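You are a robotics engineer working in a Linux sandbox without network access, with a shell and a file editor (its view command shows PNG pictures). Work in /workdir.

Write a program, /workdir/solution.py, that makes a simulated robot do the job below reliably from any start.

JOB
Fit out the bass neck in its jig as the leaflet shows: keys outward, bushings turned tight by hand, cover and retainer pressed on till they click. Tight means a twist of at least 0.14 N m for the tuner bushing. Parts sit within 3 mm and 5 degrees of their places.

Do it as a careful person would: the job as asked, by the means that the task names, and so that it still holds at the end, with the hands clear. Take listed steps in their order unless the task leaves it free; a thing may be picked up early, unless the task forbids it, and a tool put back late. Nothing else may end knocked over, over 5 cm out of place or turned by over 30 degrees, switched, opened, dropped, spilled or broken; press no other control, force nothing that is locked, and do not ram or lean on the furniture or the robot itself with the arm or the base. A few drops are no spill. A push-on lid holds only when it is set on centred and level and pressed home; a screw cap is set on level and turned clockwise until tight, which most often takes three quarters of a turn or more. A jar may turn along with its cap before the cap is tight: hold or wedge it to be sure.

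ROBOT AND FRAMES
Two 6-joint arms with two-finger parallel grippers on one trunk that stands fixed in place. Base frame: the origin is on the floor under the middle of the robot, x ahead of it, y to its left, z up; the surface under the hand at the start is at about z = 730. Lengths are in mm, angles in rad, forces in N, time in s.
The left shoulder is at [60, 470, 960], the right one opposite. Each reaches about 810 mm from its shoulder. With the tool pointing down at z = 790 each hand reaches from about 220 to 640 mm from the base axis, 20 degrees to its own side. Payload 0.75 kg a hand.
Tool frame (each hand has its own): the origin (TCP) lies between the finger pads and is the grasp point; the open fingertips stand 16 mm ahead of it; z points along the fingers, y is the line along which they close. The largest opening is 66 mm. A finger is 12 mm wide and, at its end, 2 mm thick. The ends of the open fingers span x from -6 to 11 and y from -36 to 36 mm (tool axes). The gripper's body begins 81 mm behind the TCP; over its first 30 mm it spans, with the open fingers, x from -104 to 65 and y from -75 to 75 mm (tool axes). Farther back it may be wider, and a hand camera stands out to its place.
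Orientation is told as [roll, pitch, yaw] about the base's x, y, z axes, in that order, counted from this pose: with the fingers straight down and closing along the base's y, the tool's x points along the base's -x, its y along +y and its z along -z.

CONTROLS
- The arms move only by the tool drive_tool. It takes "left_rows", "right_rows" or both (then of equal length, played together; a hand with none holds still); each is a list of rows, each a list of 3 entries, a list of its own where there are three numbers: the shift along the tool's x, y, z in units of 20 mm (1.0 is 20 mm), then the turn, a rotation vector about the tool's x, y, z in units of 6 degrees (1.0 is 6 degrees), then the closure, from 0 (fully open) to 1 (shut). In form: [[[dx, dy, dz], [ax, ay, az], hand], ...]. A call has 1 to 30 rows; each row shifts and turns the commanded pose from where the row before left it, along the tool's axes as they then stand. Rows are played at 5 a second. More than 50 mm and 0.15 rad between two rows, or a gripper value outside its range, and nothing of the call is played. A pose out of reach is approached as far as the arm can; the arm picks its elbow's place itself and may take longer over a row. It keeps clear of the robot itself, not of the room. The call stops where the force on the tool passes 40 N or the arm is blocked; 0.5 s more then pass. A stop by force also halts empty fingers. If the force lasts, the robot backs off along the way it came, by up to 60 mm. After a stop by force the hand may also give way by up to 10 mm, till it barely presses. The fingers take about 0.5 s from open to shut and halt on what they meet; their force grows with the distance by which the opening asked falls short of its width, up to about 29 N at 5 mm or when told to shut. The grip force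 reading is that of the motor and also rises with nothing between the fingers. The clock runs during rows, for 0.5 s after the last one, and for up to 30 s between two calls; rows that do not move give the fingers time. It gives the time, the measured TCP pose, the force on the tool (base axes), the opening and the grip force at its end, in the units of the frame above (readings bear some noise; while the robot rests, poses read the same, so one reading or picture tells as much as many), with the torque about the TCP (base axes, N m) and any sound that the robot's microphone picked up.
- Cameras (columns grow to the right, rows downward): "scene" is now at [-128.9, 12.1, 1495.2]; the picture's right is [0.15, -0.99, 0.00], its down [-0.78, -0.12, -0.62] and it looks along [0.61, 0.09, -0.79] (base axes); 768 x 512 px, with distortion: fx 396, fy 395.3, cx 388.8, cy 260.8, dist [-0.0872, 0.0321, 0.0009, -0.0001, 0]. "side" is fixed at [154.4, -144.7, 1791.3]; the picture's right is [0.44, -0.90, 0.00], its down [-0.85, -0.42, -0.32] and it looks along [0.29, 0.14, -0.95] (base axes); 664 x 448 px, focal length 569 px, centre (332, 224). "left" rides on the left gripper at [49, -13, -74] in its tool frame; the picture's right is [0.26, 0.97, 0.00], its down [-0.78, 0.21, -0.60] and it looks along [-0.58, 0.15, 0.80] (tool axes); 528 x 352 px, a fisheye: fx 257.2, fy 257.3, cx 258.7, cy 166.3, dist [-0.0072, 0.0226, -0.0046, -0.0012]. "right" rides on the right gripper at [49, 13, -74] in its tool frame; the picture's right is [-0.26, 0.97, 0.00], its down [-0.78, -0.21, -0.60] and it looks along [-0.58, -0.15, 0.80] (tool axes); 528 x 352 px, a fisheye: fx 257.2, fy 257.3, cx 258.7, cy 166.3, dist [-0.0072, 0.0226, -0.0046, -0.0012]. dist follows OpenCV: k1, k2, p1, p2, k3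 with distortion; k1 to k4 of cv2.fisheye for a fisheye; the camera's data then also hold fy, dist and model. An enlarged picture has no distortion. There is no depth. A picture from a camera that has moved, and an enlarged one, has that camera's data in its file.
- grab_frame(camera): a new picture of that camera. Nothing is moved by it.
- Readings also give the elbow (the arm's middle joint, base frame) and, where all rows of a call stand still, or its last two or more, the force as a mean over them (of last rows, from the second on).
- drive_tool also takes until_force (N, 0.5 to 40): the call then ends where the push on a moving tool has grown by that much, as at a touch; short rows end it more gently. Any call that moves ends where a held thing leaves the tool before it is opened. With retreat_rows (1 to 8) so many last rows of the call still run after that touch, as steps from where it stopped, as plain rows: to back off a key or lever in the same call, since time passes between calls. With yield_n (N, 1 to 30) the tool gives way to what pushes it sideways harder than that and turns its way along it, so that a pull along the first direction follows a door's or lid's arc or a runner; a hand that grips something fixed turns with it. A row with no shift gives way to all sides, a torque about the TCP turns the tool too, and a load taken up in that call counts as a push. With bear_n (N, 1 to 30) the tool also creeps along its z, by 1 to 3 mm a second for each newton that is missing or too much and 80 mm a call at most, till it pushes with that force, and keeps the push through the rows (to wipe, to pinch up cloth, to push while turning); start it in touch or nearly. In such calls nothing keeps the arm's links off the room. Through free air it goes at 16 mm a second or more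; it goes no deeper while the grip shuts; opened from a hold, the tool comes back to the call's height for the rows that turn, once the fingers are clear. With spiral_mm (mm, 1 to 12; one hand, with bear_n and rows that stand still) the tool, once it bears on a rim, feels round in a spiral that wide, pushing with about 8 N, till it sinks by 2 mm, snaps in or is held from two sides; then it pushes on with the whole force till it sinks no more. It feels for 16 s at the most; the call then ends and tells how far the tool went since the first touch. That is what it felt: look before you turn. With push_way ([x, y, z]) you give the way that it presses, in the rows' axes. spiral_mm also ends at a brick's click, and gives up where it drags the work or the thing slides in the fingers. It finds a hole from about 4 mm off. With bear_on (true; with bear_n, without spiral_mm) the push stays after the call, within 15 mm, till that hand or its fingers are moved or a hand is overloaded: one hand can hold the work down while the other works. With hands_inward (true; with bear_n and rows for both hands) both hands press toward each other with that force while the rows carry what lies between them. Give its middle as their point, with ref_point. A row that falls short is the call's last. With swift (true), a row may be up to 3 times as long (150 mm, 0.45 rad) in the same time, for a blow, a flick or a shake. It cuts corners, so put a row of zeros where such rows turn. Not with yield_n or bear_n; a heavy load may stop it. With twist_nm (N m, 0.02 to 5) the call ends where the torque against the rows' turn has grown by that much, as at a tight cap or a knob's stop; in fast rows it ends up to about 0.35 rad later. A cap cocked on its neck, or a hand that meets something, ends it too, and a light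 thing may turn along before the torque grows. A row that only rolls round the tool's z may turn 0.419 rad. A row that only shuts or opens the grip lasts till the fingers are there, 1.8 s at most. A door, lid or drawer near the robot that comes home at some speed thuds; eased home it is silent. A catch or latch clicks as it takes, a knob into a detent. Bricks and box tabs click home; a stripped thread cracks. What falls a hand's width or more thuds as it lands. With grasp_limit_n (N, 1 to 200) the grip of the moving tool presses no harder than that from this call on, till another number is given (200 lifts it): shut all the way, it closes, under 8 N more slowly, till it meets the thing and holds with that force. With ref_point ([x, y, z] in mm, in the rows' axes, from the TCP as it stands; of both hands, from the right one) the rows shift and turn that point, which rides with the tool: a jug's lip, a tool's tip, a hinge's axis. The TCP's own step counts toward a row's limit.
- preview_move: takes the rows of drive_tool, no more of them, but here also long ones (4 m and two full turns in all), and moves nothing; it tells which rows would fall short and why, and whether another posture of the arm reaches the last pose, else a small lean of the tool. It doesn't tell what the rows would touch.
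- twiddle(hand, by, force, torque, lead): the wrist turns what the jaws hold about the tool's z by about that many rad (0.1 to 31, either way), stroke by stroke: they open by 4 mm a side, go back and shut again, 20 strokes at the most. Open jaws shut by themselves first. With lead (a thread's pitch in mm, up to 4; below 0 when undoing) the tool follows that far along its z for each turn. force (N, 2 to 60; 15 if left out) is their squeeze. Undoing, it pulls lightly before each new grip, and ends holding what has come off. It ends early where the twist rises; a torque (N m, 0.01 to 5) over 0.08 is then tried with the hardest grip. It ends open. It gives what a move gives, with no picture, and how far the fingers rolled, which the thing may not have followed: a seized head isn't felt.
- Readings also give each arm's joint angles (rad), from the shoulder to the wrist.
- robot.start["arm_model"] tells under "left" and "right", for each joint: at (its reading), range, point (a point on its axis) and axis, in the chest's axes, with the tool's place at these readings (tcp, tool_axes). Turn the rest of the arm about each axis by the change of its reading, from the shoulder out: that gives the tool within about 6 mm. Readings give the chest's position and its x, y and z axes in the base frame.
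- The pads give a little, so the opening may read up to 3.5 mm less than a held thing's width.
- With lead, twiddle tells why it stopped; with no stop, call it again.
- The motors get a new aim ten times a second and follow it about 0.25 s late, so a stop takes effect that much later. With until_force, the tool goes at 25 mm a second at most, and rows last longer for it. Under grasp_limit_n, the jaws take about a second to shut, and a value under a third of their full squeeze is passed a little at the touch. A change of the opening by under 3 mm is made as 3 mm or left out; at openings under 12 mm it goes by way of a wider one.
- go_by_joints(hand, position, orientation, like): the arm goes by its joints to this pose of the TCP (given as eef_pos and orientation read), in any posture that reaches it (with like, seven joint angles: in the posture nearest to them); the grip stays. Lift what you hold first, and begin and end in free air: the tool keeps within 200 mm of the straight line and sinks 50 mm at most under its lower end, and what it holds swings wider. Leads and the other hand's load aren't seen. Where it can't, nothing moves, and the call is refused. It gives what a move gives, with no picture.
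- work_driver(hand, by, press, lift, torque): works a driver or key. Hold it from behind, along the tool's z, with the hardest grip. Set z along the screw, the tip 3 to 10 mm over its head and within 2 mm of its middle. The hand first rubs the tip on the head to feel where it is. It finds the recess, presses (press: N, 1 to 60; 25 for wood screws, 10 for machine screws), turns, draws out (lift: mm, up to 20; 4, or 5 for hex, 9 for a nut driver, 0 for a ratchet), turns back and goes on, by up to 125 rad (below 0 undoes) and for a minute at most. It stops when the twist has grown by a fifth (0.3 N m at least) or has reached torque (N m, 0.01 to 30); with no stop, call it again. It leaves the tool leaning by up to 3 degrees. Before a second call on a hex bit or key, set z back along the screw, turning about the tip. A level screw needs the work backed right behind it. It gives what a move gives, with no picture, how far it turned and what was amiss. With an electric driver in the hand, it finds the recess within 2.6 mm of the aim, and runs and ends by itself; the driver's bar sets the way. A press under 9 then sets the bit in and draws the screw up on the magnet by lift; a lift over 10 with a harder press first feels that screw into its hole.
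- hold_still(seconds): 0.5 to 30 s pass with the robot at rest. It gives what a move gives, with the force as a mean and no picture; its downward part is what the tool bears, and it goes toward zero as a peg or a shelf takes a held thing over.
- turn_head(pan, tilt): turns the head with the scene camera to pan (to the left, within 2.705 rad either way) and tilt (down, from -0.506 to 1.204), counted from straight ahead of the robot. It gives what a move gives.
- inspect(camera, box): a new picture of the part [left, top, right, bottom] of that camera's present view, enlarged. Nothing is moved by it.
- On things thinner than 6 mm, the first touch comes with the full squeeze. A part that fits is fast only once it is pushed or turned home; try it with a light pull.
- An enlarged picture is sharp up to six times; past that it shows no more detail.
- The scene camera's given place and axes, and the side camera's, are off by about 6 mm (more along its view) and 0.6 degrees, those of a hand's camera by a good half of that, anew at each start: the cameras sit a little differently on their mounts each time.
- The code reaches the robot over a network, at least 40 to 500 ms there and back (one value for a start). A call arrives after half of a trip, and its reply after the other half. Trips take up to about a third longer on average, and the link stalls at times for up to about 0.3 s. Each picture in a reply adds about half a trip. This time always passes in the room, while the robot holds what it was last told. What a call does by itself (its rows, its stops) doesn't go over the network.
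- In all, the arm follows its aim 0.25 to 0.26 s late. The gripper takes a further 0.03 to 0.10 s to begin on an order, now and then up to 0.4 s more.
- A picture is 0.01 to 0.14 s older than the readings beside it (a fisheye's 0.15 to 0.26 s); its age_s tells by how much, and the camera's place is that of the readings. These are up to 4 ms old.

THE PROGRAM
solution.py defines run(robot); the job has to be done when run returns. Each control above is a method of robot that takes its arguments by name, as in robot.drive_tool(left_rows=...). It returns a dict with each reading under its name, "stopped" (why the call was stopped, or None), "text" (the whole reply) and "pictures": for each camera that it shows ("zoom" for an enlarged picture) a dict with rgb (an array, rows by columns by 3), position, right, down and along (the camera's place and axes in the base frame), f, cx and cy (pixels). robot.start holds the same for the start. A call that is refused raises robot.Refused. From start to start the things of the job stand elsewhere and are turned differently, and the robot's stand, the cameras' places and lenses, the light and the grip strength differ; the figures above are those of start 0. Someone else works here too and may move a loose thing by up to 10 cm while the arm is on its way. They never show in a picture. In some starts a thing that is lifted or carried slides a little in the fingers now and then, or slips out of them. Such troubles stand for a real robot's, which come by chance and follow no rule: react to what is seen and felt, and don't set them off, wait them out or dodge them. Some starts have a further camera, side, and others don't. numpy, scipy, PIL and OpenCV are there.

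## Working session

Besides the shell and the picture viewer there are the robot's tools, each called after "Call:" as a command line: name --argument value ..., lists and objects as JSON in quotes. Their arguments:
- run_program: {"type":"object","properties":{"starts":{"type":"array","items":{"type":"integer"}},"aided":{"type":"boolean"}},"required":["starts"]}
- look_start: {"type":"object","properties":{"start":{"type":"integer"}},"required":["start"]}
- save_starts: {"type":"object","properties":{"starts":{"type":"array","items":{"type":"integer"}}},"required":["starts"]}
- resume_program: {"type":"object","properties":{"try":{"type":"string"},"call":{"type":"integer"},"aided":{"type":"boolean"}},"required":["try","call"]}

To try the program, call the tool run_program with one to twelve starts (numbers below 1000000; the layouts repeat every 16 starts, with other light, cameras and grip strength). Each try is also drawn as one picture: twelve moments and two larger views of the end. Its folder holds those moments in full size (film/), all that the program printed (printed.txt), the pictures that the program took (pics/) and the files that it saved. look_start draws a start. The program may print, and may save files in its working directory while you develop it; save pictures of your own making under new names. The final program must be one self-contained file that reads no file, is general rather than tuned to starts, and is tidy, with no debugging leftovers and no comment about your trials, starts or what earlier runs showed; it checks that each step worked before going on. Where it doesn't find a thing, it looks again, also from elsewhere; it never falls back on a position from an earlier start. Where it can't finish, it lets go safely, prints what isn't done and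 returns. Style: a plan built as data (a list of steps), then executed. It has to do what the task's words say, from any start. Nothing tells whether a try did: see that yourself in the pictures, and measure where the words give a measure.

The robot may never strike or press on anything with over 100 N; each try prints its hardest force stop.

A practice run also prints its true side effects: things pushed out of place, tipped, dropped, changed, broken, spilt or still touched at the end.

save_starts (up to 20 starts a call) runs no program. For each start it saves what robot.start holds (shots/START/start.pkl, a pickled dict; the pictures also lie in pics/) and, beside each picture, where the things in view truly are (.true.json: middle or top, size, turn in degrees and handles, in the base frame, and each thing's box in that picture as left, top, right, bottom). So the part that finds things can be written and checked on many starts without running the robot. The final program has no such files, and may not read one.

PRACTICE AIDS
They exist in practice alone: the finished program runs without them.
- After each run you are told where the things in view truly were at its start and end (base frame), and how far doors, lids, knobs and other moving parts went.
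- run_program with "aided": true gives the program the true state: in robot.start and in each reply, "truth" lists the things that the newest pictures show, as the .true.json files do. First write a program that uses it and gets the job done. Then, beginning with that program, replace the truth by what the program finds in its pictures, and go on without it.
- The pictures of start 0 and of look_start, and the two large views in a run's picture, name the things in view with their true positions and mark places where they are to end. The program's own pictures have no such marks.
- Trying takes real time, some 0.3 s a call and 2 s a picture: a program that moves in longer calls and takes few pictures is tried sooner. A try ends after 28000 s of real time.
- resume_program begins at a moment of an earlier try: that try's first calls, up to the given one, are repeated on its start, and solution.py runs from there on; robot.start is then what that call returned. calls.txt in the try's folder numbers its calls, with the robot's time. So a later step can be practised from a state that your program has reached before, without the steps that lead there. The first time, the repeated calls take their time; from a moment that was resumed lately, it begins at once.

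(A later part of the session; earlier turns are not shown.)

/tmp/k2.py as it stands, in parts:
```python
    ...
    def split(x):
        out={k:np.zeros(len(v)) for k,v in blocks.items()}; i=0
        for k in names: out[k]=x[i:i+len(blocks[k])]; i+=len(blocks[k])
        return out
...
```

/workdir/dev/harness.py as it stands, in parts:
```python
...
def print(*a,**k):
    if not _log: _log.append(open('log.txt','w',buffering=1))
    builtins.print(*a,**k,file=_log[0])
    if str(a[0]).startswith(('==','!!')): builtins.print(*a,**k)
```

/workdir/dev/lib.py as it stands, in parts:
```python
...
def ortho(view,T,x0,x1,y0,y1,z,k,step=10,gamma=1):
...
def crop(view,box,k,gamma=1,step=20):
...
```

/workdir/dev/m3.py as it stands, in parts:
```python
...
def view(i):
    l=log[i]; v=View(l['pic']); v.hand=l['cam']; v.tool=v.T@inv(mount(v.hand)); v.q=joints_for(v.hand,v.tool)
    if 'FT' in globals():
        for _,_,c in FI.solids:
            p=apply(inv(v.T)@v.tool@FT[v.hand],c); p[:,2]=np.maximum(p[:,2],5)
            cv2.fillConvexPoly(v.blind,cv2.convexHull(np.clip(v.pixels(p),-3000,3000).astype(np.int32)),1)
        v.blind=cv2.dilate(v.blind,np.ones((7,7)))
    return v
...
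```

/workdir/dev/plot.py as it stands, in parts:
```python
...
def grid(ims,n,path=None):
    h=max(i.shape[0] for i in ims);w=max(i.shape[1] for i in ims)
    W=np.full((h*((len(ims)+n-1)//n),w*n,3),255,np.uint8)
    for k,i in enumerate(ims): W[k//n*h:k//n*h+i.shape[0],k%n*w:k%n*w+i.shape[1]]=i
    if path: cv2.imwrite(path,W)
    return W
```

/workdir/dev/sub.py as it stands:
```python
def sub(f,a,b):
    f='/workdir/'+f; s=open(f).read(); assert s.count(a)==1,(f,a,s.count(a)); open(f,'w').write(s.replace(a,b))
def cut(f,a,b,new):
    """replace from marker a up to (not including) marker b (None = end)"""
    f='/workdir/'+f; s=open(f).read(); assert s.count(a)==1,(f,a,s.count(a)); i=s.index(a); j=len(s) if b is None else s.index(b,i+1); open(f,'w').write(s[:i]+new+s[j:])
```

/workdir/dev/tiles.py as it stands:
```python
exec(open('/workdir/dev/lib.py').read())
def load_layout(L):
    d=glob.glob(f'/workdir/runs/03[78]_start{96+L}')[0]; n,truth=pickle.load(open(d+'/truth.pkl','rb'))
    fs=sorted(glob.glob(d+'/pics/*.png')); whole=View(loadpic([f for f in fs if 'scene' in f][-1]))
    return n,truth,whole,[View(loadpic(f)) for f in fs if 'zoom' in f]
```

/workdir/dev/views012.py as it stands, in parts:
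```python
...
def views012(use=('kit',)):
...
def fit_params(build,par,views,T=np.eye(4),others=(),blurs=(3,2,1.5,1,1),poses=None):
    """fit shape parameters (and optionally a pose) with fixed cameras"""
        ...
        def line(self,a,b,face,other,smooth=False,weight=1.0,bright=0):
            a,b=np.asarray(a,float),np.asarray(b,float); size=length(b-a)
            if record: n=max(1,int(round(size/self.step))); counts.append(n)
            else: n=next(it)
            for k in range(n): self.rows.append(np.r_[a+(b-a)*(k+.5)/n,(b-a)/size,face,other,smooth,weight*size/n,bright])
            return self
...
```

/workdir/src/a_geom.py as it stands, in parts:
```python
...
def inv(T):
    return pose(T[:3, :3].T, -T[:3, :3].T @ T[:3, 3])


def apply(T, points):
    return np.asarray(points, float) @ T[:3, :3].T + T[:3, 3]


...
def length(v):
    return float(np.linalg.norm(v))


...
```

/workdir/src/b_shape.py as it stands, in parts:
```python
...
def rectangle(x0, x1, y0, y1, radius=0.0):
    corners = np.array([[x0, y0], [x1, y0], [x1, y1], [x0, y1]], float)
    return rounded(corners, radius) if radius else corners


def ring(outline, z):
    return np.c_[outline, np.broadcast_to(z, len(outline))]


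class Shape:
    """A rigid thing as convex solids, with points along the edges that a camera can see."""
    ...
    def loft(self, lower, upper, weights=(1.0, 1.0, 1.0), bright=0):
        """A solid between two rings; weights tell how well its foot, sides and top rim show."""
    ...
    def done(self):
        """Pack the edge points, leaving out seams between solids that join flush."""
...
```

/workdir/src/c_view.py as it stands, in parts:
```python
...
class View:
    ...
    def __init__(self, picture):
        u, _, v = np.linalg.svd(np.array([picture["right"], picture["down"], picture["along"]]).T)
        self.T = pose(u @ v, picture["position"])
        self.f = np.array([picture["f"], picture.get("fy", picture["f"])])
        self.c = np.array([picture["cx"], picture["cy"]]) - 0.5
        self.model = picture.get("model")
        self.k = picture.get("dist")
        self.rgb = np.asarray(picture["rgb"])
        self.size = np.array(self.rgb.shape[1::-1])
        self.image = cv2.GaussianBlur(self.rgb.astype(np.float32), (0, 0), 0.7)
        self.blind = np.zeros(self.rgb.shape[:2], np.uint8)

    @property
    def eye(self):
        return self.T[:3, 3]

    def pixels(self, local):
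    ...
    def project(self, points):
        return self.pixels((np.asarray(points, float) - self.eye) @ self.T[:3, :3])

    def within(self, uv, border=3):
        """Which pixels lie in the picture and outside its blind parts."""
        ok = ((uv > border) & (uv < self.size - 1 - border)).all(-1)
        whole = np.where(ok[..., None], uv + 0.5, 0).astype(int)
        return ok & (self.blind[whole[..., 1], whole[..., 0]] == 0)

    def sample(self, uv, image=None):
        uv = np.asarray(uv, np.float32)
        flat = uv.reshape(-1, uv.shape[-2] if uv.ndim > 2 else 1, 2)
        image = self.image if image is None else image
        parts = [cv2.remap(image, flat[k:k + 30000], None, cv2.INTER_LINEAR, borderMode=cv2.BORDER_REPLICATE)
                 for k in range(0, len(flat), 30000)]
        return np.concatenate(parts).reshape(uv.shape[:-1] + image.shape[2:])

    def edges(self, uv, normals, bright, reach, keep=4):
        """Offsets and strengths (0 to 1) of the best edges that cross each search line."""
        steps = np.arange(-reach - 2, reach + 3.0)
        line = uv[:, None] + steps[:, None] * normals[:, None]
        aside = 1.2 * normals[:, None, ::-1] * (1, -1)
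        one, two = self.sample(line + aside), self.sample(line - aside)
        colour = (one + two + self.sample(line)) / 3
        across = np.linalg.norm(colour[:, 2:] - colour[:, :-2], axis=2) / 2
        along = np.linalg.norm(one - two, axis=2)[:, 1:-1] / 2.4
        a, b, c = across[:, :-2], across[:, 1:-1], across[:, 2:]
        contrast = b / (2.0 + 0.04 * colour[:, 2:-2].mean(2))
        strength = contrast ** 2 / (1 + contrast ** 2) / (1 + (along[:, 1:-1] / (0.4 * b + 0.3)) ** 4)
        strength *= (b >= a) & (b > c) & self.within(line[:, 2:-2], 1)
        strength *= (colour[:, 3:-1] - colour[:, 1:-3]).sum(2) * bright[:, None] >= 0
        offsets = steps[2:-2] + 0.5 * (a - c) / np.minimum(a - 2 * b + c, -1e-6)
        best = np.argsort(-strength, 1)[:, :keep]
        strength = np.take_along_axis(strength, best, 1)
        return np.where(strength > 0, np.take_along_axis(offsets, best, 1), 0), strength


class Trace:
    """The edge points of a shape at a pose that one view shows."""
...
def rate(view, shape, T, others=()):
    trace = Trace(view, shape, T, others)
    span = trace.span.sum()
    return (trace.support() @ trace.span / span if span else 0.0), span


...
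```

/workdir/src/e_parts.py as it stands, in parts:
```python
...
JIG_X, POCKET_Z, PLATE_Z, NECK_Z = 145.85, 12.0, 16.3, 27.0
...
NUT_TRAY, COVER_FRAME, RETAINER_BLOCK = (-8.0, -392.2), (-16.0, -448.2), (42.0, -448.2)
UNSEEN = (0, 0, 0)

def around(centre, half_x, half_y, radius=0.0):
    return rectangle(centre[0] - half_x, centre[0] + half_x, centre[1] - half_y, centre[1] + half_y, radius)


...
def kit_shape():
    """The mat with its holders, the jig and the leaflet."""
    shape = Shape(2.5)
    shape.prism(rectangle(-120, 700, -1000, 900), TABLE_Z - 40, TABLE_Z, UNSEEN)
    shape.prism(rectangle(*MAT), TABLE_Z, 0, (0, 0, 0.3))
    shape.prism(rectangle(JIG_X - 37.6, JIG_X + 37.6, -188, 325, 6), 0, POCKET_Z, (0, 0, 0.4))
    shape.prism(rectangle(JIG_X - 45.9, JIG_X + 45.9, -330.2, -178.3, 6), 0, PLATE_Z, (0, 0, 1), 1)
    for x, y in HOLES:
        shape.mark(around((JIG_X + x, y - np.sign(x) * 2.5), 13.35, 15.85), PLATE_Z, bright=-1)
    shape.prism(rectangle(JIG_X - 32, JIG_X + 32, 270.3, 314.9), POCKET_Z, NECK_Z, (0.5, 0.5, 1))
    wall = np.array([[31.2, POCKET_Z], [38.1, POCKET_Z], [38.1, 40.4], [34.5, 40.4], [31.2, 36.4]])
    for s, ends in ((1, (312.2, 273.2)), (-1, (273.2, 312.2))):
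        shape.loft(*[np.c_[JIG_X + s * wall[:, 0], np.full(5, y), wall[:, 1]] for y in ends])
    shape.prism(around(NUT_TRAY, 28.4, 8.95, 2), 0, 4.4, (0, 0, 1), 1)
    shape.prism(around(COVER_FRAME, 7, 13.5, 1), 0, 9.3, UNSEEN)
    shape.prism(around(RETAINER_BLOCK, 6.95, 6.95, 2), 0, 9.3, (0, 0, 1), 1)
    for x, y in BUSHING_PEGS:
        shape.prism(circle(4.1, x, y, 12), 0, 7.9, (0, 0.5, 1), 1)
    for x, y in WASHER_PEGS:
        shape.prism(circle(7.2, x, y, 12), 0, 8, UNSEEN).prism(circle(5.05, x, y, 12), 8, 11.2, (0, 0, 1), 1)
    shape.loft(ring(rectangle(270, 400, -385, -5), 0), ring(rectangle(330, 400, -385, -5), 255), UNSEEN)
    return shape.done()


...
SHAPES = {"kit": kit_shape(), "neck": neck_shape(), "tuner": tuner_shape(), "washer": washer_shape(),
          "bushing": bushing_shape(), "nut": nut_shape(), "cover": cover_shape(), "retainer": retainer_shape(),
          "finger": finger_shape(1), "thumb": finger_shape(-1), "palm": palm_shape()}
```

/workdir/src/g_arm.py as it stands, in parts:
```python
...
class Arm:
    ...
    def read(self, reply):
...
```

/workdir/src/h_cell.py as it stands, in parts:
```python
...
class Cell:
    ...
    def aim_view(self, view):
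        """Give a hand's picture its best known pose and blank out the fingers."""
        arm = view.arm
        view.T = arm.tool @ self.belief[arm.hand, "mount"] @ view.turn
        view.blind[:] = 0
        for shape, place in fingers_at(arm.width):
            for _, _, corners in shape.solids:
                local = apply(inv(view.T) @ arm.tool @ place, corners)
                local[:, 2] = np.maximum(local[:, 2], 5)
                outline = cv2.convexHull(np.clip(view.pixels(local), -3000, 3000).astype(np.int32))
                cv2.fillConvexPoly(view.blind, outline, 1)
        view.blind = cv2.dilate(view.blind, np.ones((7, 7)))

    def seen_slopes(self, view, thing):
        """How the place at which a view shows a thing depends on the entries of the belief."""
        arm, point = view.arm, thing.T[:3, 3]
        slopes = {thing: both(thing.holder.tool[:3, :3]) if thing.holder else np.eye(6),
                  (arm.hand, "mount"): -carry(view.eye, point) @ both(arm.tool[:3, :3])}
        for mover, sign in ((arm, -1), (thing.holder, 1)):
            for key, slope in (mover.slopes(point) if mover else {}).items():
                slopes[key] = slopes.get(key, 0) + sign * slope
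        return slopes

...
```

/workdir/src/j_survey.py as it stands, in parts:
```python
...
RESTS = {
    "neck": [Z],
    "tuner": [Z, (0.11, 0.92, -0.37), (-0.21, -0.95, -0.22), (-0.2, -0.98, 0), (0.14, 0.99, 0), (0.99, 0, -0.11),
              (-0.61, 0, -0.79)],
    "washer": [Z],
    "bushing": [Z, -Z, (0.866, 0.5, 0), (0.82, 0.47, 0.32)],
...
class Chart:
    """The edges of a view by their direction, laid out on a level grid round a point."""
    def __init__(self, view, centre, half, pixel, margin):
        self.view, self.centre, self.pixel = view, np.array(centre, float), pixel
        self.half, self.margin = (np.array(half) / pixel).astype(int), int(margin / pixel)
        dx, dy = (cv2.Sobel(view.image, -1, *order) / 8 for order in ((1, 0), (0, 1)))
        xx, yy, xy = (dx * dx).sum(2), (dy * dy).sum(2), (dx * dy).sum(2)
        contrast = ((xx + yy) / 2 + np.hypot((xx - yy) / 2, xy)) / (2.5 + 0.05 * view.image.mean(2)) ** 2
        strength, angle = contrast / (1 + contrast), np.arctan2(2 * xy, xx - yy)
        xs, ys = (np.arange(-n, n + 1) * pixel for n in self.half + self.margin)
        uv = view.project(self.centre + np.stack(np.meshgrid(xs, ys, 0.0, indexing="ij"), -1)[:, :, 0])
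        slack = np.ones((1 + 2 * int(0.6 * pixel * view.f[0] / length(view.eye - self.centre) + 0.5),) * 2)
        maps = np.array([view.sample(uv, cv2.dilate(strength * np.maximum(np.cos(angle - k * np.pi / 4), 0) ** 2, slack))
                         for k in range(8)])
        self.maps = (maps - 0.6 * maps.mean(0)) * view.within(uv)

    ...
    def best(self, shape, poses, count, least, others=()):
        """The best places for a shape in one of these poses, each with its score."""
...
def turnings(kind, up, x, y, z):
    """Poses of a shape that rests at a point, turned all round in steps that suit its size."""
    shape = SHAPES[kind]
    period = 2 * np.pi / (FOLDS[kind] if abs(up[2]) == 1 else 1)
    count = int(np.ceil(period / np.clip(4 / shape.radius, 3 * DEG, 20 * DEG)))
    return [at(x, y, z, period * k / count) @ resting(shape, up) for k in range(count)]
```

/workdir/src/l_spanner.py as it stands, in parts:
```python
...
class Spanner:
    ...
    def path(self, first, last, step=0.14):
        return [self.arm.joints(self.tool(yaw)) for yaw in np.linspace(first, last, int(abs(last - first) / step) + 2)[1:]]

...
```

```bash
cd /workdir; cat >> dev/tiles.py <<'E'
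def in_kit(L):
    n,truth,whole,tiles=load_layout(L); K=pickle.load(open('/workdir/dev/K.pkl','rb'))[L]
    for v in [whole]+tiles: v.T=inv(K)@v.T
    tr=[(t['name'].split()[-1],np.array(t['centre'])-(*n,740),t['yaw'],t['tilt']) for t in truth]
    return tr,whole,tiles
CENTRES=[np.array([x,y,8.]) for x in (-35,115,265,415) for y in range(-540,461,200)]
E
cat > /tmp/c.py <<'E'
exec(open('/workdir/dev/tiles.py').read())
def blank(view,things):
    for shape,T in things:
        t=Trace(view,shape,T,[o for o in things if o[0] is not shape],4000)
        if not len(t.uv): continue
        along=t.normals[:,::-1]*(1,-1)*(t.scale*shape.step*.6)[:,None]
        for a,b in zip(t.uv-along,t.uv+along): cv2.line(view.blind,tuple(a.round().astype(int).tolist()),tuple(b.round().astype(int).tolist()),1,3)
out={}
for L in map(int,sys.argv[1:]):
    tr,whole,tiles=in_kit(L); t0=time.time(); C=[]
    known=[(SHAPES['kit'],np.eye(4)),(SHAPES['neck'],np.eye(4))]
    for k,(v,c) in enumerate(zip(tiles,CENTRES)):
        blank(v,known)
        ch=Chart(v,c,(80,105),1.0,70)
        for kind,ups in RESTS.items():
            if kind=='neck': continue
            for u,up in enumerate(ups):
                for s,T in ch.best(SHAPES[kind],turnings(kind,up,c[0],c[1],8*(kind=='washer')),6,.25): C.append((float(s),kind,u,k,T))
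    print(L,len(C),'%.0fs'%(time.time()-t0))
    pickle.dump(C,open(f'/tmp/C{L}.pkl','wb'))
    for kind in RESTS:
        if kind=='neck': continue
        row=[]
        for s,kd,u,k,T in sorted([c for c in C if c[1]==kind],key=lambda c:-c[0])[:11]:
            p=apply(T,SHAPES[kind].middle); near=[t[0][:3] for t in tr if t[0]!='neck' and length((t[1]-p)[:2])<(25 if t[0]=='tuner' else 14)]
            row.append(f'{s:.2f}u{u}({p[0]:.0f},{p[1]:.0f}){near[0] if near else ""}')
        print(' ',kind,*row)
E
time python /tmp/c.py 7
```

```text
7 2934 40s
  tuner 0.54u0(245,47)tun 0.51u4(486,-381) 0.50u0(245,233)tun 0.50u3(434,-231) 0.50u2(475,-235) 0.48u6(396,-225) 0.48u3(463,-234) 0.48u3(338,-218) 0.48u3(482,-118) 0.48u0(345,148)tun 0.48u3(426,-230)
  washer 0.59u0(164,-415)bus 0.58u0(72,6)was 0.56u0(49,-403)bus 0.56u0(72,62)was 0.54u0(248,-396) 0.51u0(71,118)was 0.50u0(72,174)was 0.50u0(72,230)was 0.43u0(75,-497)bus 0.41u0(403,-260) 0.40u0(403,-304)
  bushing 0.63u0(43,-400)bus 0.61u0(158,-412)bus 0.60u0(44,-399)bus 0.58u2(370,2) 0.58u2(401,3) 0.58u2(332,-237) 0.58u2(345,1) 0.58u2(424,4) 0.58u2(455,-6) 0.57u2(435,-7) 0.55u3(329,-236)
  nut 0.68u3(272,-281) 0.68u3(272,-41) 0.68u3(272,-312) 0.68u3(272,-171) 0.68u3(272,-214) 0.68u3(272,-181) 0.68u3(272,-249) 0.68u3(272,-195) 0.68u3(272,-52) 0.68u2(272,-44) 0.68u3(272,-365)
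  cover 0.65u5(-20,-86) 0.64u4(-20,-86) 0.63u5(-82,-66) 0.62u4(-82,-65) 0.62u4(-82,-45) 0.62u4(-82,-72) 0.62u4(-82,-56) 0.62u4(-83,-20) 0.62u5(-82,-45) 0.61u6(-17,-444) 0.61u5(-83,-19)
  retainer 0.54u3(-20,-449) 0.52u3(378,-38) 0.51u3(378,-40) 0.50u0(44,-448) 0.48u2(477,-139) 0.48u0(156,-414)bus 0.47u3(-30,-448) 0.47u2(463,-138) 0.46u3(361,-81) 0.46u3(52,-406)bus 0.45u0(43,-398)bus
real	0m40.835s
user	0m40.915s
sys	0m0.204s
```

```bash
cd /workdir; cat > /tmp/f.py <<'E'
exec(open('/workdir/dev/tiles.py').read())
def foreign(view,scale):
    k=max(1,int(2*scale)); small=cv2.resize(view.rgb,None,fx=1/k,fy=1/k,interpolation=cv2.INTER_AREA)
    n=int(28*scale/k)*2+1
    back=cv2.resize(cv2.medianBlur(small,n),tuple(view.size.tolist())).astype(np.float32)
    d=np.log(view.image+12)-np.log(back+12); m=d.mean(2)
    odd=((d-m[...,None])**2).sum(2)/0.2**2+(m/np.where(m>0,.5,1.0))**2
    return odd**2/(1+odd**2)
ims=[]
for L,k in ((7,6),(8,0),(14,1),(9,16),(3,7),(7,8)):
    tr,whole,tiles=in_kit(L); v=tiles[k]; s=v.f[0]/length(v.eye-CENTRES[k])
    f=foreign(v,s); ims+=[cv2.resize(i,None,fx=.5,fy=.5,interpolation=cv2.INTER_AREA) for i in (v.rgb[...,::-1],np.dstack([(f*255).astype(np.uint8)]*3))]
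grid(ims,4,'/tmp/a.png')
E
python /tmp/f.py
```

```text
(no output)
```

View /tmp/a.png

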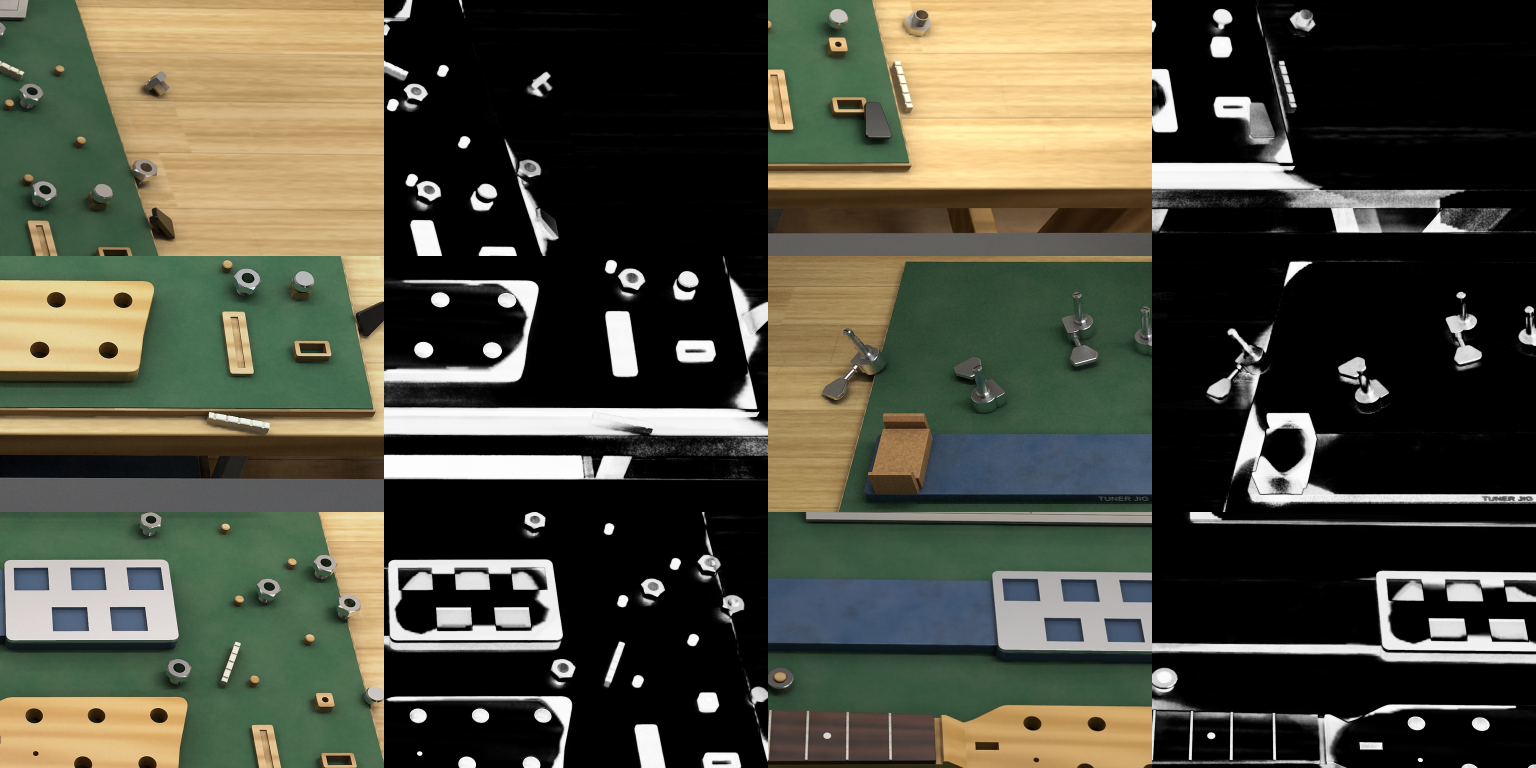

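```bash
cd /workdir; cat > /tmp/f.py <<'E'
exec(open('/workdir/dev/tiles.py').read())
def grey(view,white):
    d=np.log(view.image/white*white.mean()+14); d-=d.mean(2,keepdims=True)
    return 1/(1+((d*d).sum(2)/0.2**2)**2)
ims=[]
for L,k in ((7,6),(8,0),(14,1),(9,16),(3,7),(7,8),(12,0),(0,0)):
    tr,whole,tiles=in_kit(L); v=tiles[k]
    white=np.median(whole.sample(whole.project(ring(around((JIG_X-23,-198),8,12),PLATE_Z))),0); print(white)
    f=grey(v,white); ims+=[cv2.resize(i,None,fx=.5,fy=.5,interpolation=cv2.INTER_AREA) for i in (v.rgb[...,::-1],np.dstack([(f*255).astype(np.uint8)]*3))]
grid(ims,4,'/tmp/a.png')
E
python /tmp/f.py
```

```text
[201.99 199.26 199.09]
[252.97 250.65 242.73]
[226.01 233.66 235.67]
[214.63 213.46 210.38]
[221.83 215.97 214.68]
[201.99 199.26 199.09]
[228.74 218.84 203.53]
[240.56 237.14 234.96]
```

View /tmp/a.png

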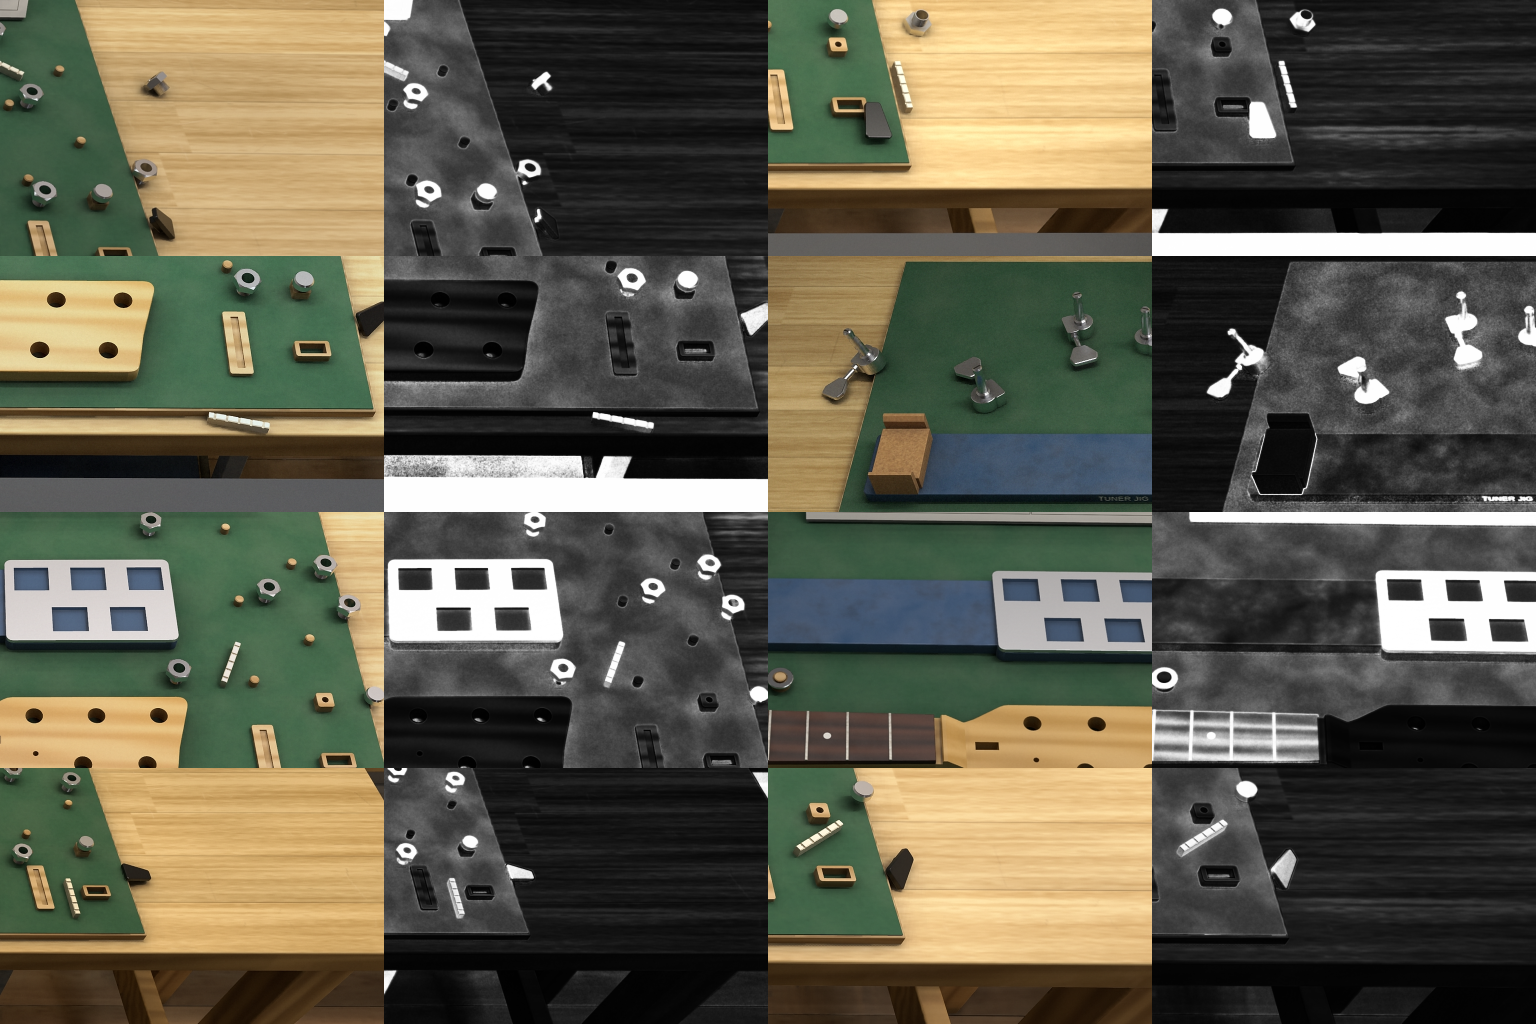

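```bash
cd /workdir; python - <<'E'
exec(open('/workdir/dev/sub.py').read())
sub('src/c_view.py','''        self.blind = np.zeros(self.rgb.shape[:2], np.uint8)
''','''        self.blind = np.zeros(self.rgb.shape[:2], np.uint8)
        self.gate = np.ones(self.rgb.shape[:2], np.float32)
''')
sub('src/c_view.py','''        strength *= (b >= a) & (b > c) & self.within(line[:, 2:-2], 1)
''','''        strength *= ((b >= a) & (b > c) & self.within(line[:, 2:-2], 1)) * self.sample(line[:, 2:-2], self.gate)
''')
sub('src/c_view.py','''    def edges(self, uv''','''    def blank(self, corners):
        """Make the picture blind where it shows the convex body with these corners."""
        local = apply(inv(self.T), corners)
        local[:, 2] = np.maximum(local[:, 2], 5)
        outline = cv2.convexHull(np.clip(self.pixels(local), -3000, 3000).astype(np.int32))
        cv2.fillConvexPoly(self.blind, outline, 1)
        cv2.polylines(self.blind, [outline], True, 1, 6)

    def edges(self, uv''')
cut('src/h_cell.py','''                local = apply(inv(view.T) @ arm.tool''','''
    def seen_slopes''','''                view.blank(apply(arm.tool @ place, corners))
''')
sub('src/j_survey.py','strength, angle = contrast / (1 + contrast),','strength, angle = view.gate * contrast / (1 + contrast),')
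sub('src/e_parts.py','''    shape.loft(ring(rectangle(270, 400, -385, -5), 0), ring(rectangle(330, 400, -385, -5), 255), UNSEEN)
    return shape.done()''','''    return shape.loft(*np.split(LEAFLET, 2), UNSEEN).done()''')
sub('src/e_parts.py','''UNSEEN = (0, 0, 0)''','''LEAFLET = np.vstack([ring(rectangle(270, 400, -385, -5), 0), ring(rectangle(330, 400, -385, -5), 255)])
UNSEEN = (0, 0, 0)''')
E
cat >> src/j_survey.py <<'E'


def sift(view, scale, known):
    """Keep only the edges beside grey or black, as the parts are, and that no known thing explains."""
    logs = np.log(view.image + 14)
    tint = logs - logs.mean(2, keepdims=True)
    grey = 1 / (1 + ((tint * tint).sum(2) / 0.15 ** 2) ** 3)
    dark = (tint[..., 0] > tint[..., 1]) / (1 + (view.image.max(2) / 55) ** 8)
    odd = cv2.erode(np.maximum(grey, dark).astype(np.float32), np.ones((int(0.5 * scale + 1),) * 2))
    view.gate = cv2.dilate(odd, np.ones((2 * int(1.2 * scale + 0.5) + 1,) * 2))
    view.blank(LEAFLET)
    for shape, T in known:
        trace = Trace(view, shape, T, [other for other in known if other[1] is not T], 4000)
        along = trace.normals[:, ::-1] * (1, -1) * trace.scale[:, None] * shape.step * 0.6
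        cv2.polylines(view.blind, np.stack([trace.uv - along, trace.uv + along], 1).round().astype(np.int32), False, 1, 3)
E
cat > /tmp/c.py <<'E'
exec(open('/workdir/dev/tiles.py').read())
for L in map(int,sys.argv[1:]):
    tr,whole,tiles=in_kit(L); t0=time.time(); C=[]
    known=[(SHAPES['kit'],np.eye(4)),(SHAPES['neck'],np.eye(4))]
    for k,(v,c) in enumerate(zip(tiles,CENTRES)):
        sift(v,v.f[0]/length(v.eye-c),known)
        ch=Chart(v,c,(80,105),1.0,70)
        if k==7 or k==8 or k==14 or k==1: cv2.imwrite(f'/tmp/g{k}.png',np.clip(ch.maps.max(0)*255,0,255)[::-1,::-1].astype(np.uint8))
        if (ch.maps.max(0)[60:-60,60:-60]>.4).sum()<60: continue
        for kind,ups in RESTS.items():
            if kind=='neck': continue
            for u,up in enumerate(ups[:1] if kind=='tuner' else ups):
                for s,T in ch.best(SHAPES[kind],turnings(kind,up,c[0],c[1],8*(kind=='washer')),6,.2): C.append((float(s),kind,u,k,T))
    print(L,len(C),'%.0fs'%(time.time()-t0))
    pickle.dump(C,open(f'/tmp/C{L}.pkl','wb'))
    for kind in RESTS:
        if kind=='neck': continue
        row=[]
        for s,kd,u,k,T in sorted([c for c in C if c[1]==kind],key=lambda c:-c[0])[:11]:
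            p=apply(T,SHAPES[kind].middle); near=[t[0][:3] for t in tr if t[0]!='neck' and length((t[1]-p)[:2])<(25 if t[0]=='tuner' else 14)]
            row.append(f'{s:.2f}u{u}({p[0]:.0f},{p[1]:.0f}){near[0] if near else ""}')
        print(' ',kind,*row)
grid([cv2.imread(f'/tmp/g{k}.png') for k in (1,7,8,14)],4,'/tmp/a.png')
E
time python /tmp/c.py 7
```

```text
7 1776 17s
  tuner 0.48u0(245,47)tun 0.47u0(245,233)tun 0.43u0(245,171)tun 0.43u0(345,148)tun 0.42u0(345,147)tun 0.40u0(240,332)tun 0.35u0(218,-425) 0.35u0(282,-397) 0.35u0(228,-411) 0.35u0(223,-418) 0.34u0(335,-435)
  washer 0.59u0(165,-415)bus 0.58u0(72,6)was 0.56u0(49,-403)bus 0.56u0(72,62)was 0.54u0(268,-405) 0.54u0(319,-418) 0.52u0(271,-421) 0.51u0(71,118)was 0.51u0(271,-392) 0.50u0(72,174)was 0.50u0(72,230)was
  bushing 0.61u3(260,-400) 0.61u0(43,-400)bus 0.59u0(158,-412)bus 0.59u0(44,-399)bus 0.58u2(257,-399) 0.55u2(340,-423) 0.54u2(309,-408) 0.52u2(326,-420) 0.51u2(238,-391) 0.50u2(325,-435) 0.50u1(256,-399)
  nut 0.68u1(274,-409) 0.67u3(272,-406) 0.65u0(274,-409) 0.64u2(272,-407) 0.60u3(345,-429) 0.59u2(366,-457) 0.59u2(386,-463) 0.59u2(376,-460) 0.59u2(350,-452) 0.59u2(343,-450) 0.58u3(-18,155)
  cover 0.68u1(278,-417) 0.65u0(271,-402) 0.65u4(275,-421) 0.65u5(275,-421) 0.64u0(271,-415) 0.64u1(289,-412) 0.61u5(275,-396) 0.61u4(275,-396) 0.60u5(-20,-82) 0.60u5(-19,-103) 0.59u5(285,-415)
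  retainer 0.64u0(328,-419) 0.56u0(322,-427) 0.55u2(308,-414) 0.54u3(241,-391) 0.53u2(310,-405) 0.51u3(324,-424) 0.50u0(254,-406) 0.48u0(259,-392) 0.48u2(328,-416) 0.48u0(44,-448) 0.48u2(254,-396)
real	0m18.310s
user	0m18.403s
sys	0m0.196s
```

View /tmp/a.png

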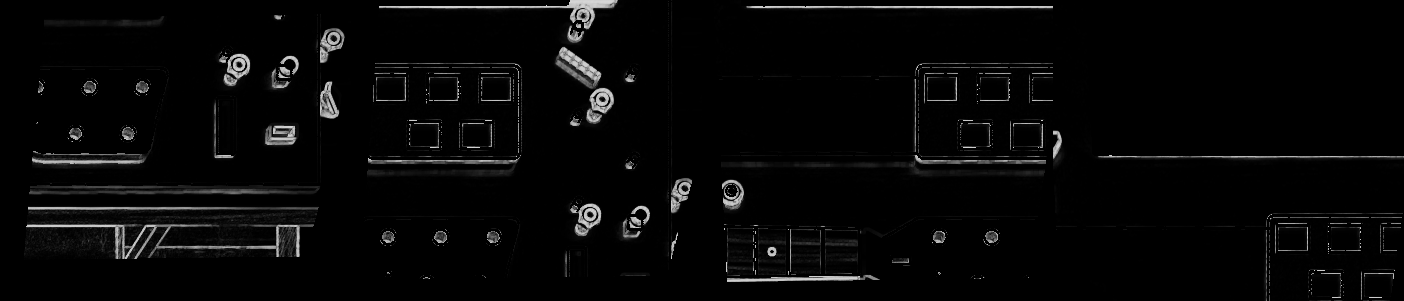

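```bash
cd /workdir; cat > /tmp/l.py <<'E'
exec(open('/workdir/dev/tiles.py').read())
ims=[]
for L in (7,12,15,1):
    tr,whole,tiles=in_kit(L); ims.append(ortho(whole,np.eye(4),230,400,-440,40,0,1,40)); ims[-1]=cv2.resize(ims[-1],None,fx=1.6,fy=1.6)
a=grid(ims,2)
tr,whole,tiles=in_kit(7)
b=grid([ortho(tiles[13],np.eye(4),240,330,-430,-330,0,4),ortho(tiles[15],np.eye(4),240,330,-50,50,0,4),crop(whole,(360,55,460,145),4),crop(whole,(460,55,560,145),4)],4)
cv2.imwrite('/tmp/a.png',np.vstack([cv2.resize(a,None,fx=b.shape[1]/a.shape[1],fy=b.shape[1]/a.shape[1]),b]))
print([L for L in range(16) if os.path.exists(f'/workdir/shots/{L}/pics/000_side.png')])
E
python /tmp/l.py
```

```text
[0, 1, 2, 3, 4, 5, 6, 7, 8, 9, 10, 11, 12, 13, 14, 15]
```

View /tmp/a.png

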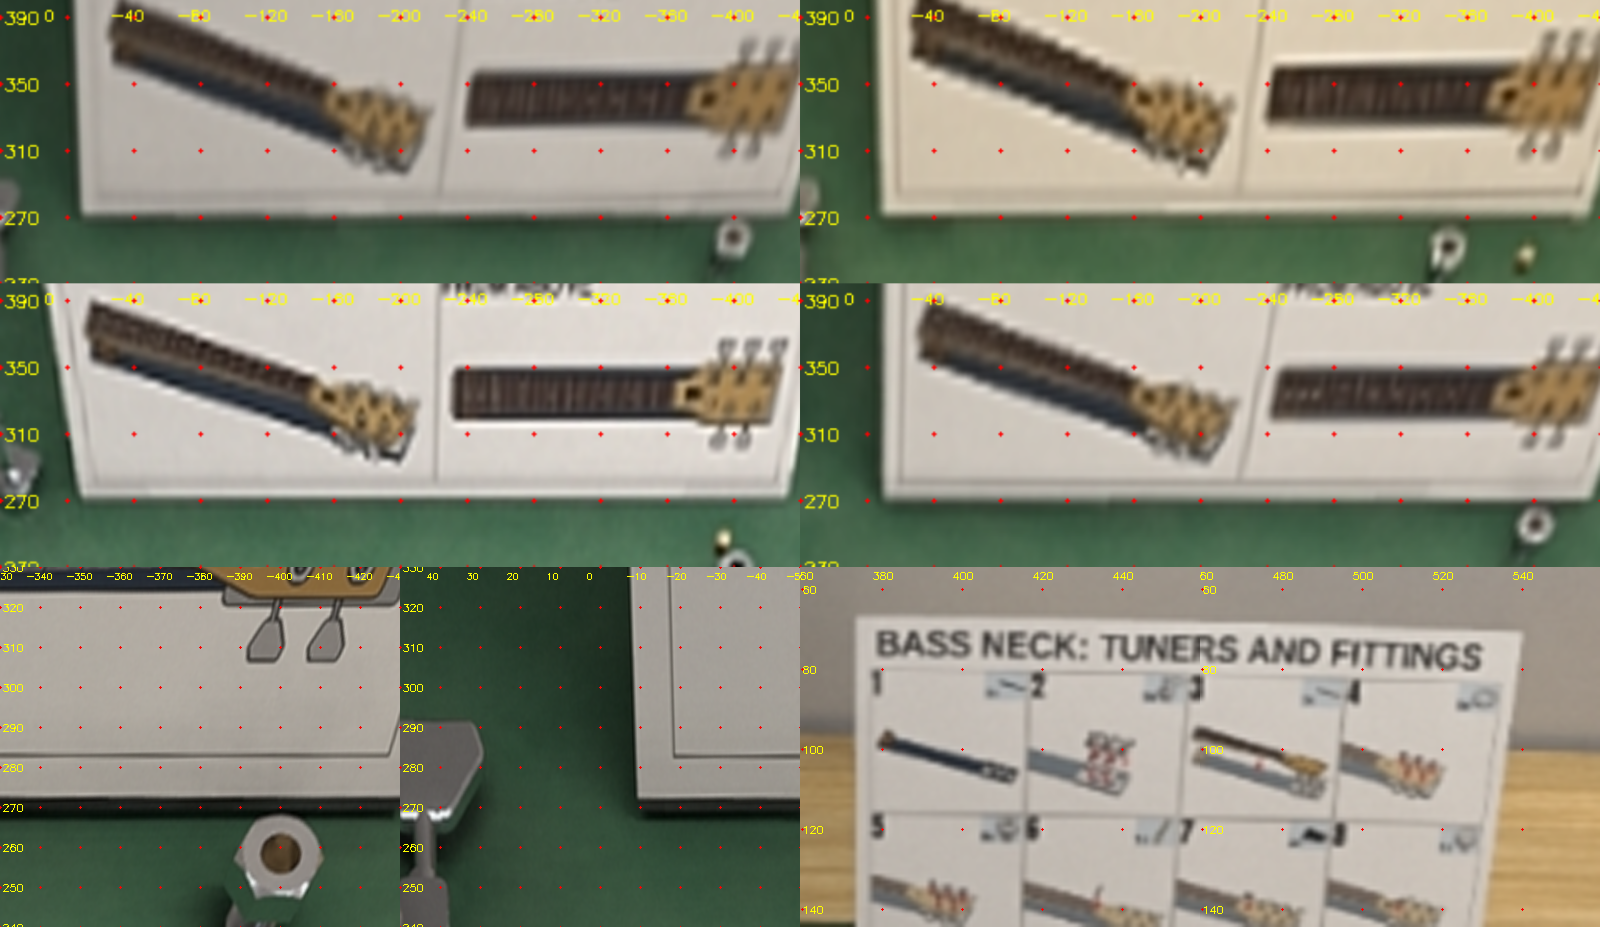

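```bash
cd /workdir; cat > /tmp/l.py <<'E'
exec(open('/workdir/dev/views012.py').read()); exec(open('/workdir/dev/tiles.py').read())
vs=[in_kit(L)[1] for L in range(16)]
def build(x0,x1,z1,y0,y1): return Shape(5).loft(ring(rectangle(x0,x0+2,y0,y1),2),ring(rectangle(x1,x1+2,y0,y1),z1),(.3,1,1)).done()
from scipy.optimize import least_squares
v=vs[7]; r=least_squares(lambda p:np.r_[v.project([p[0],-9,p[1]])-(373.5,67),v.project([p[0],-431,p[1]])-(539.5,70.5)],[350,200]); print(r.x,r.fun)
par,S=fit_params(build,dict(x0=269,x1=r.x[0],z1=r.x[1],y0=-431,y1=-9),vs,blurs=(5,4,3,3,2,2,1.5,1,1))
print([round(rate(v,S,np.eye(4))[0],2) for v in vs])
E
python /tmp/l.py
```

```text
[423.02 262.16] [-0.31 -0.31 -0.05  0.31]
x0=269.01±0.21 x1=419.55±0.63 z1=263.41±0.34 y0=-431.82±0.16 y1=-9.55±0.09
[np.float64(0.92), np.float64(0.92), np.float64(0.92), np.float64(0.92), np.float64(0.92), np.float64(0.92), np.float64(0.92), np.float64(0.91), np.float64(0.91), np.float64(0.89), np.float64(0.91), np.float64(0.93), np.float64(0.93), np.float64(0.92), np.float64(0.91), np.float64(0.93)]
```

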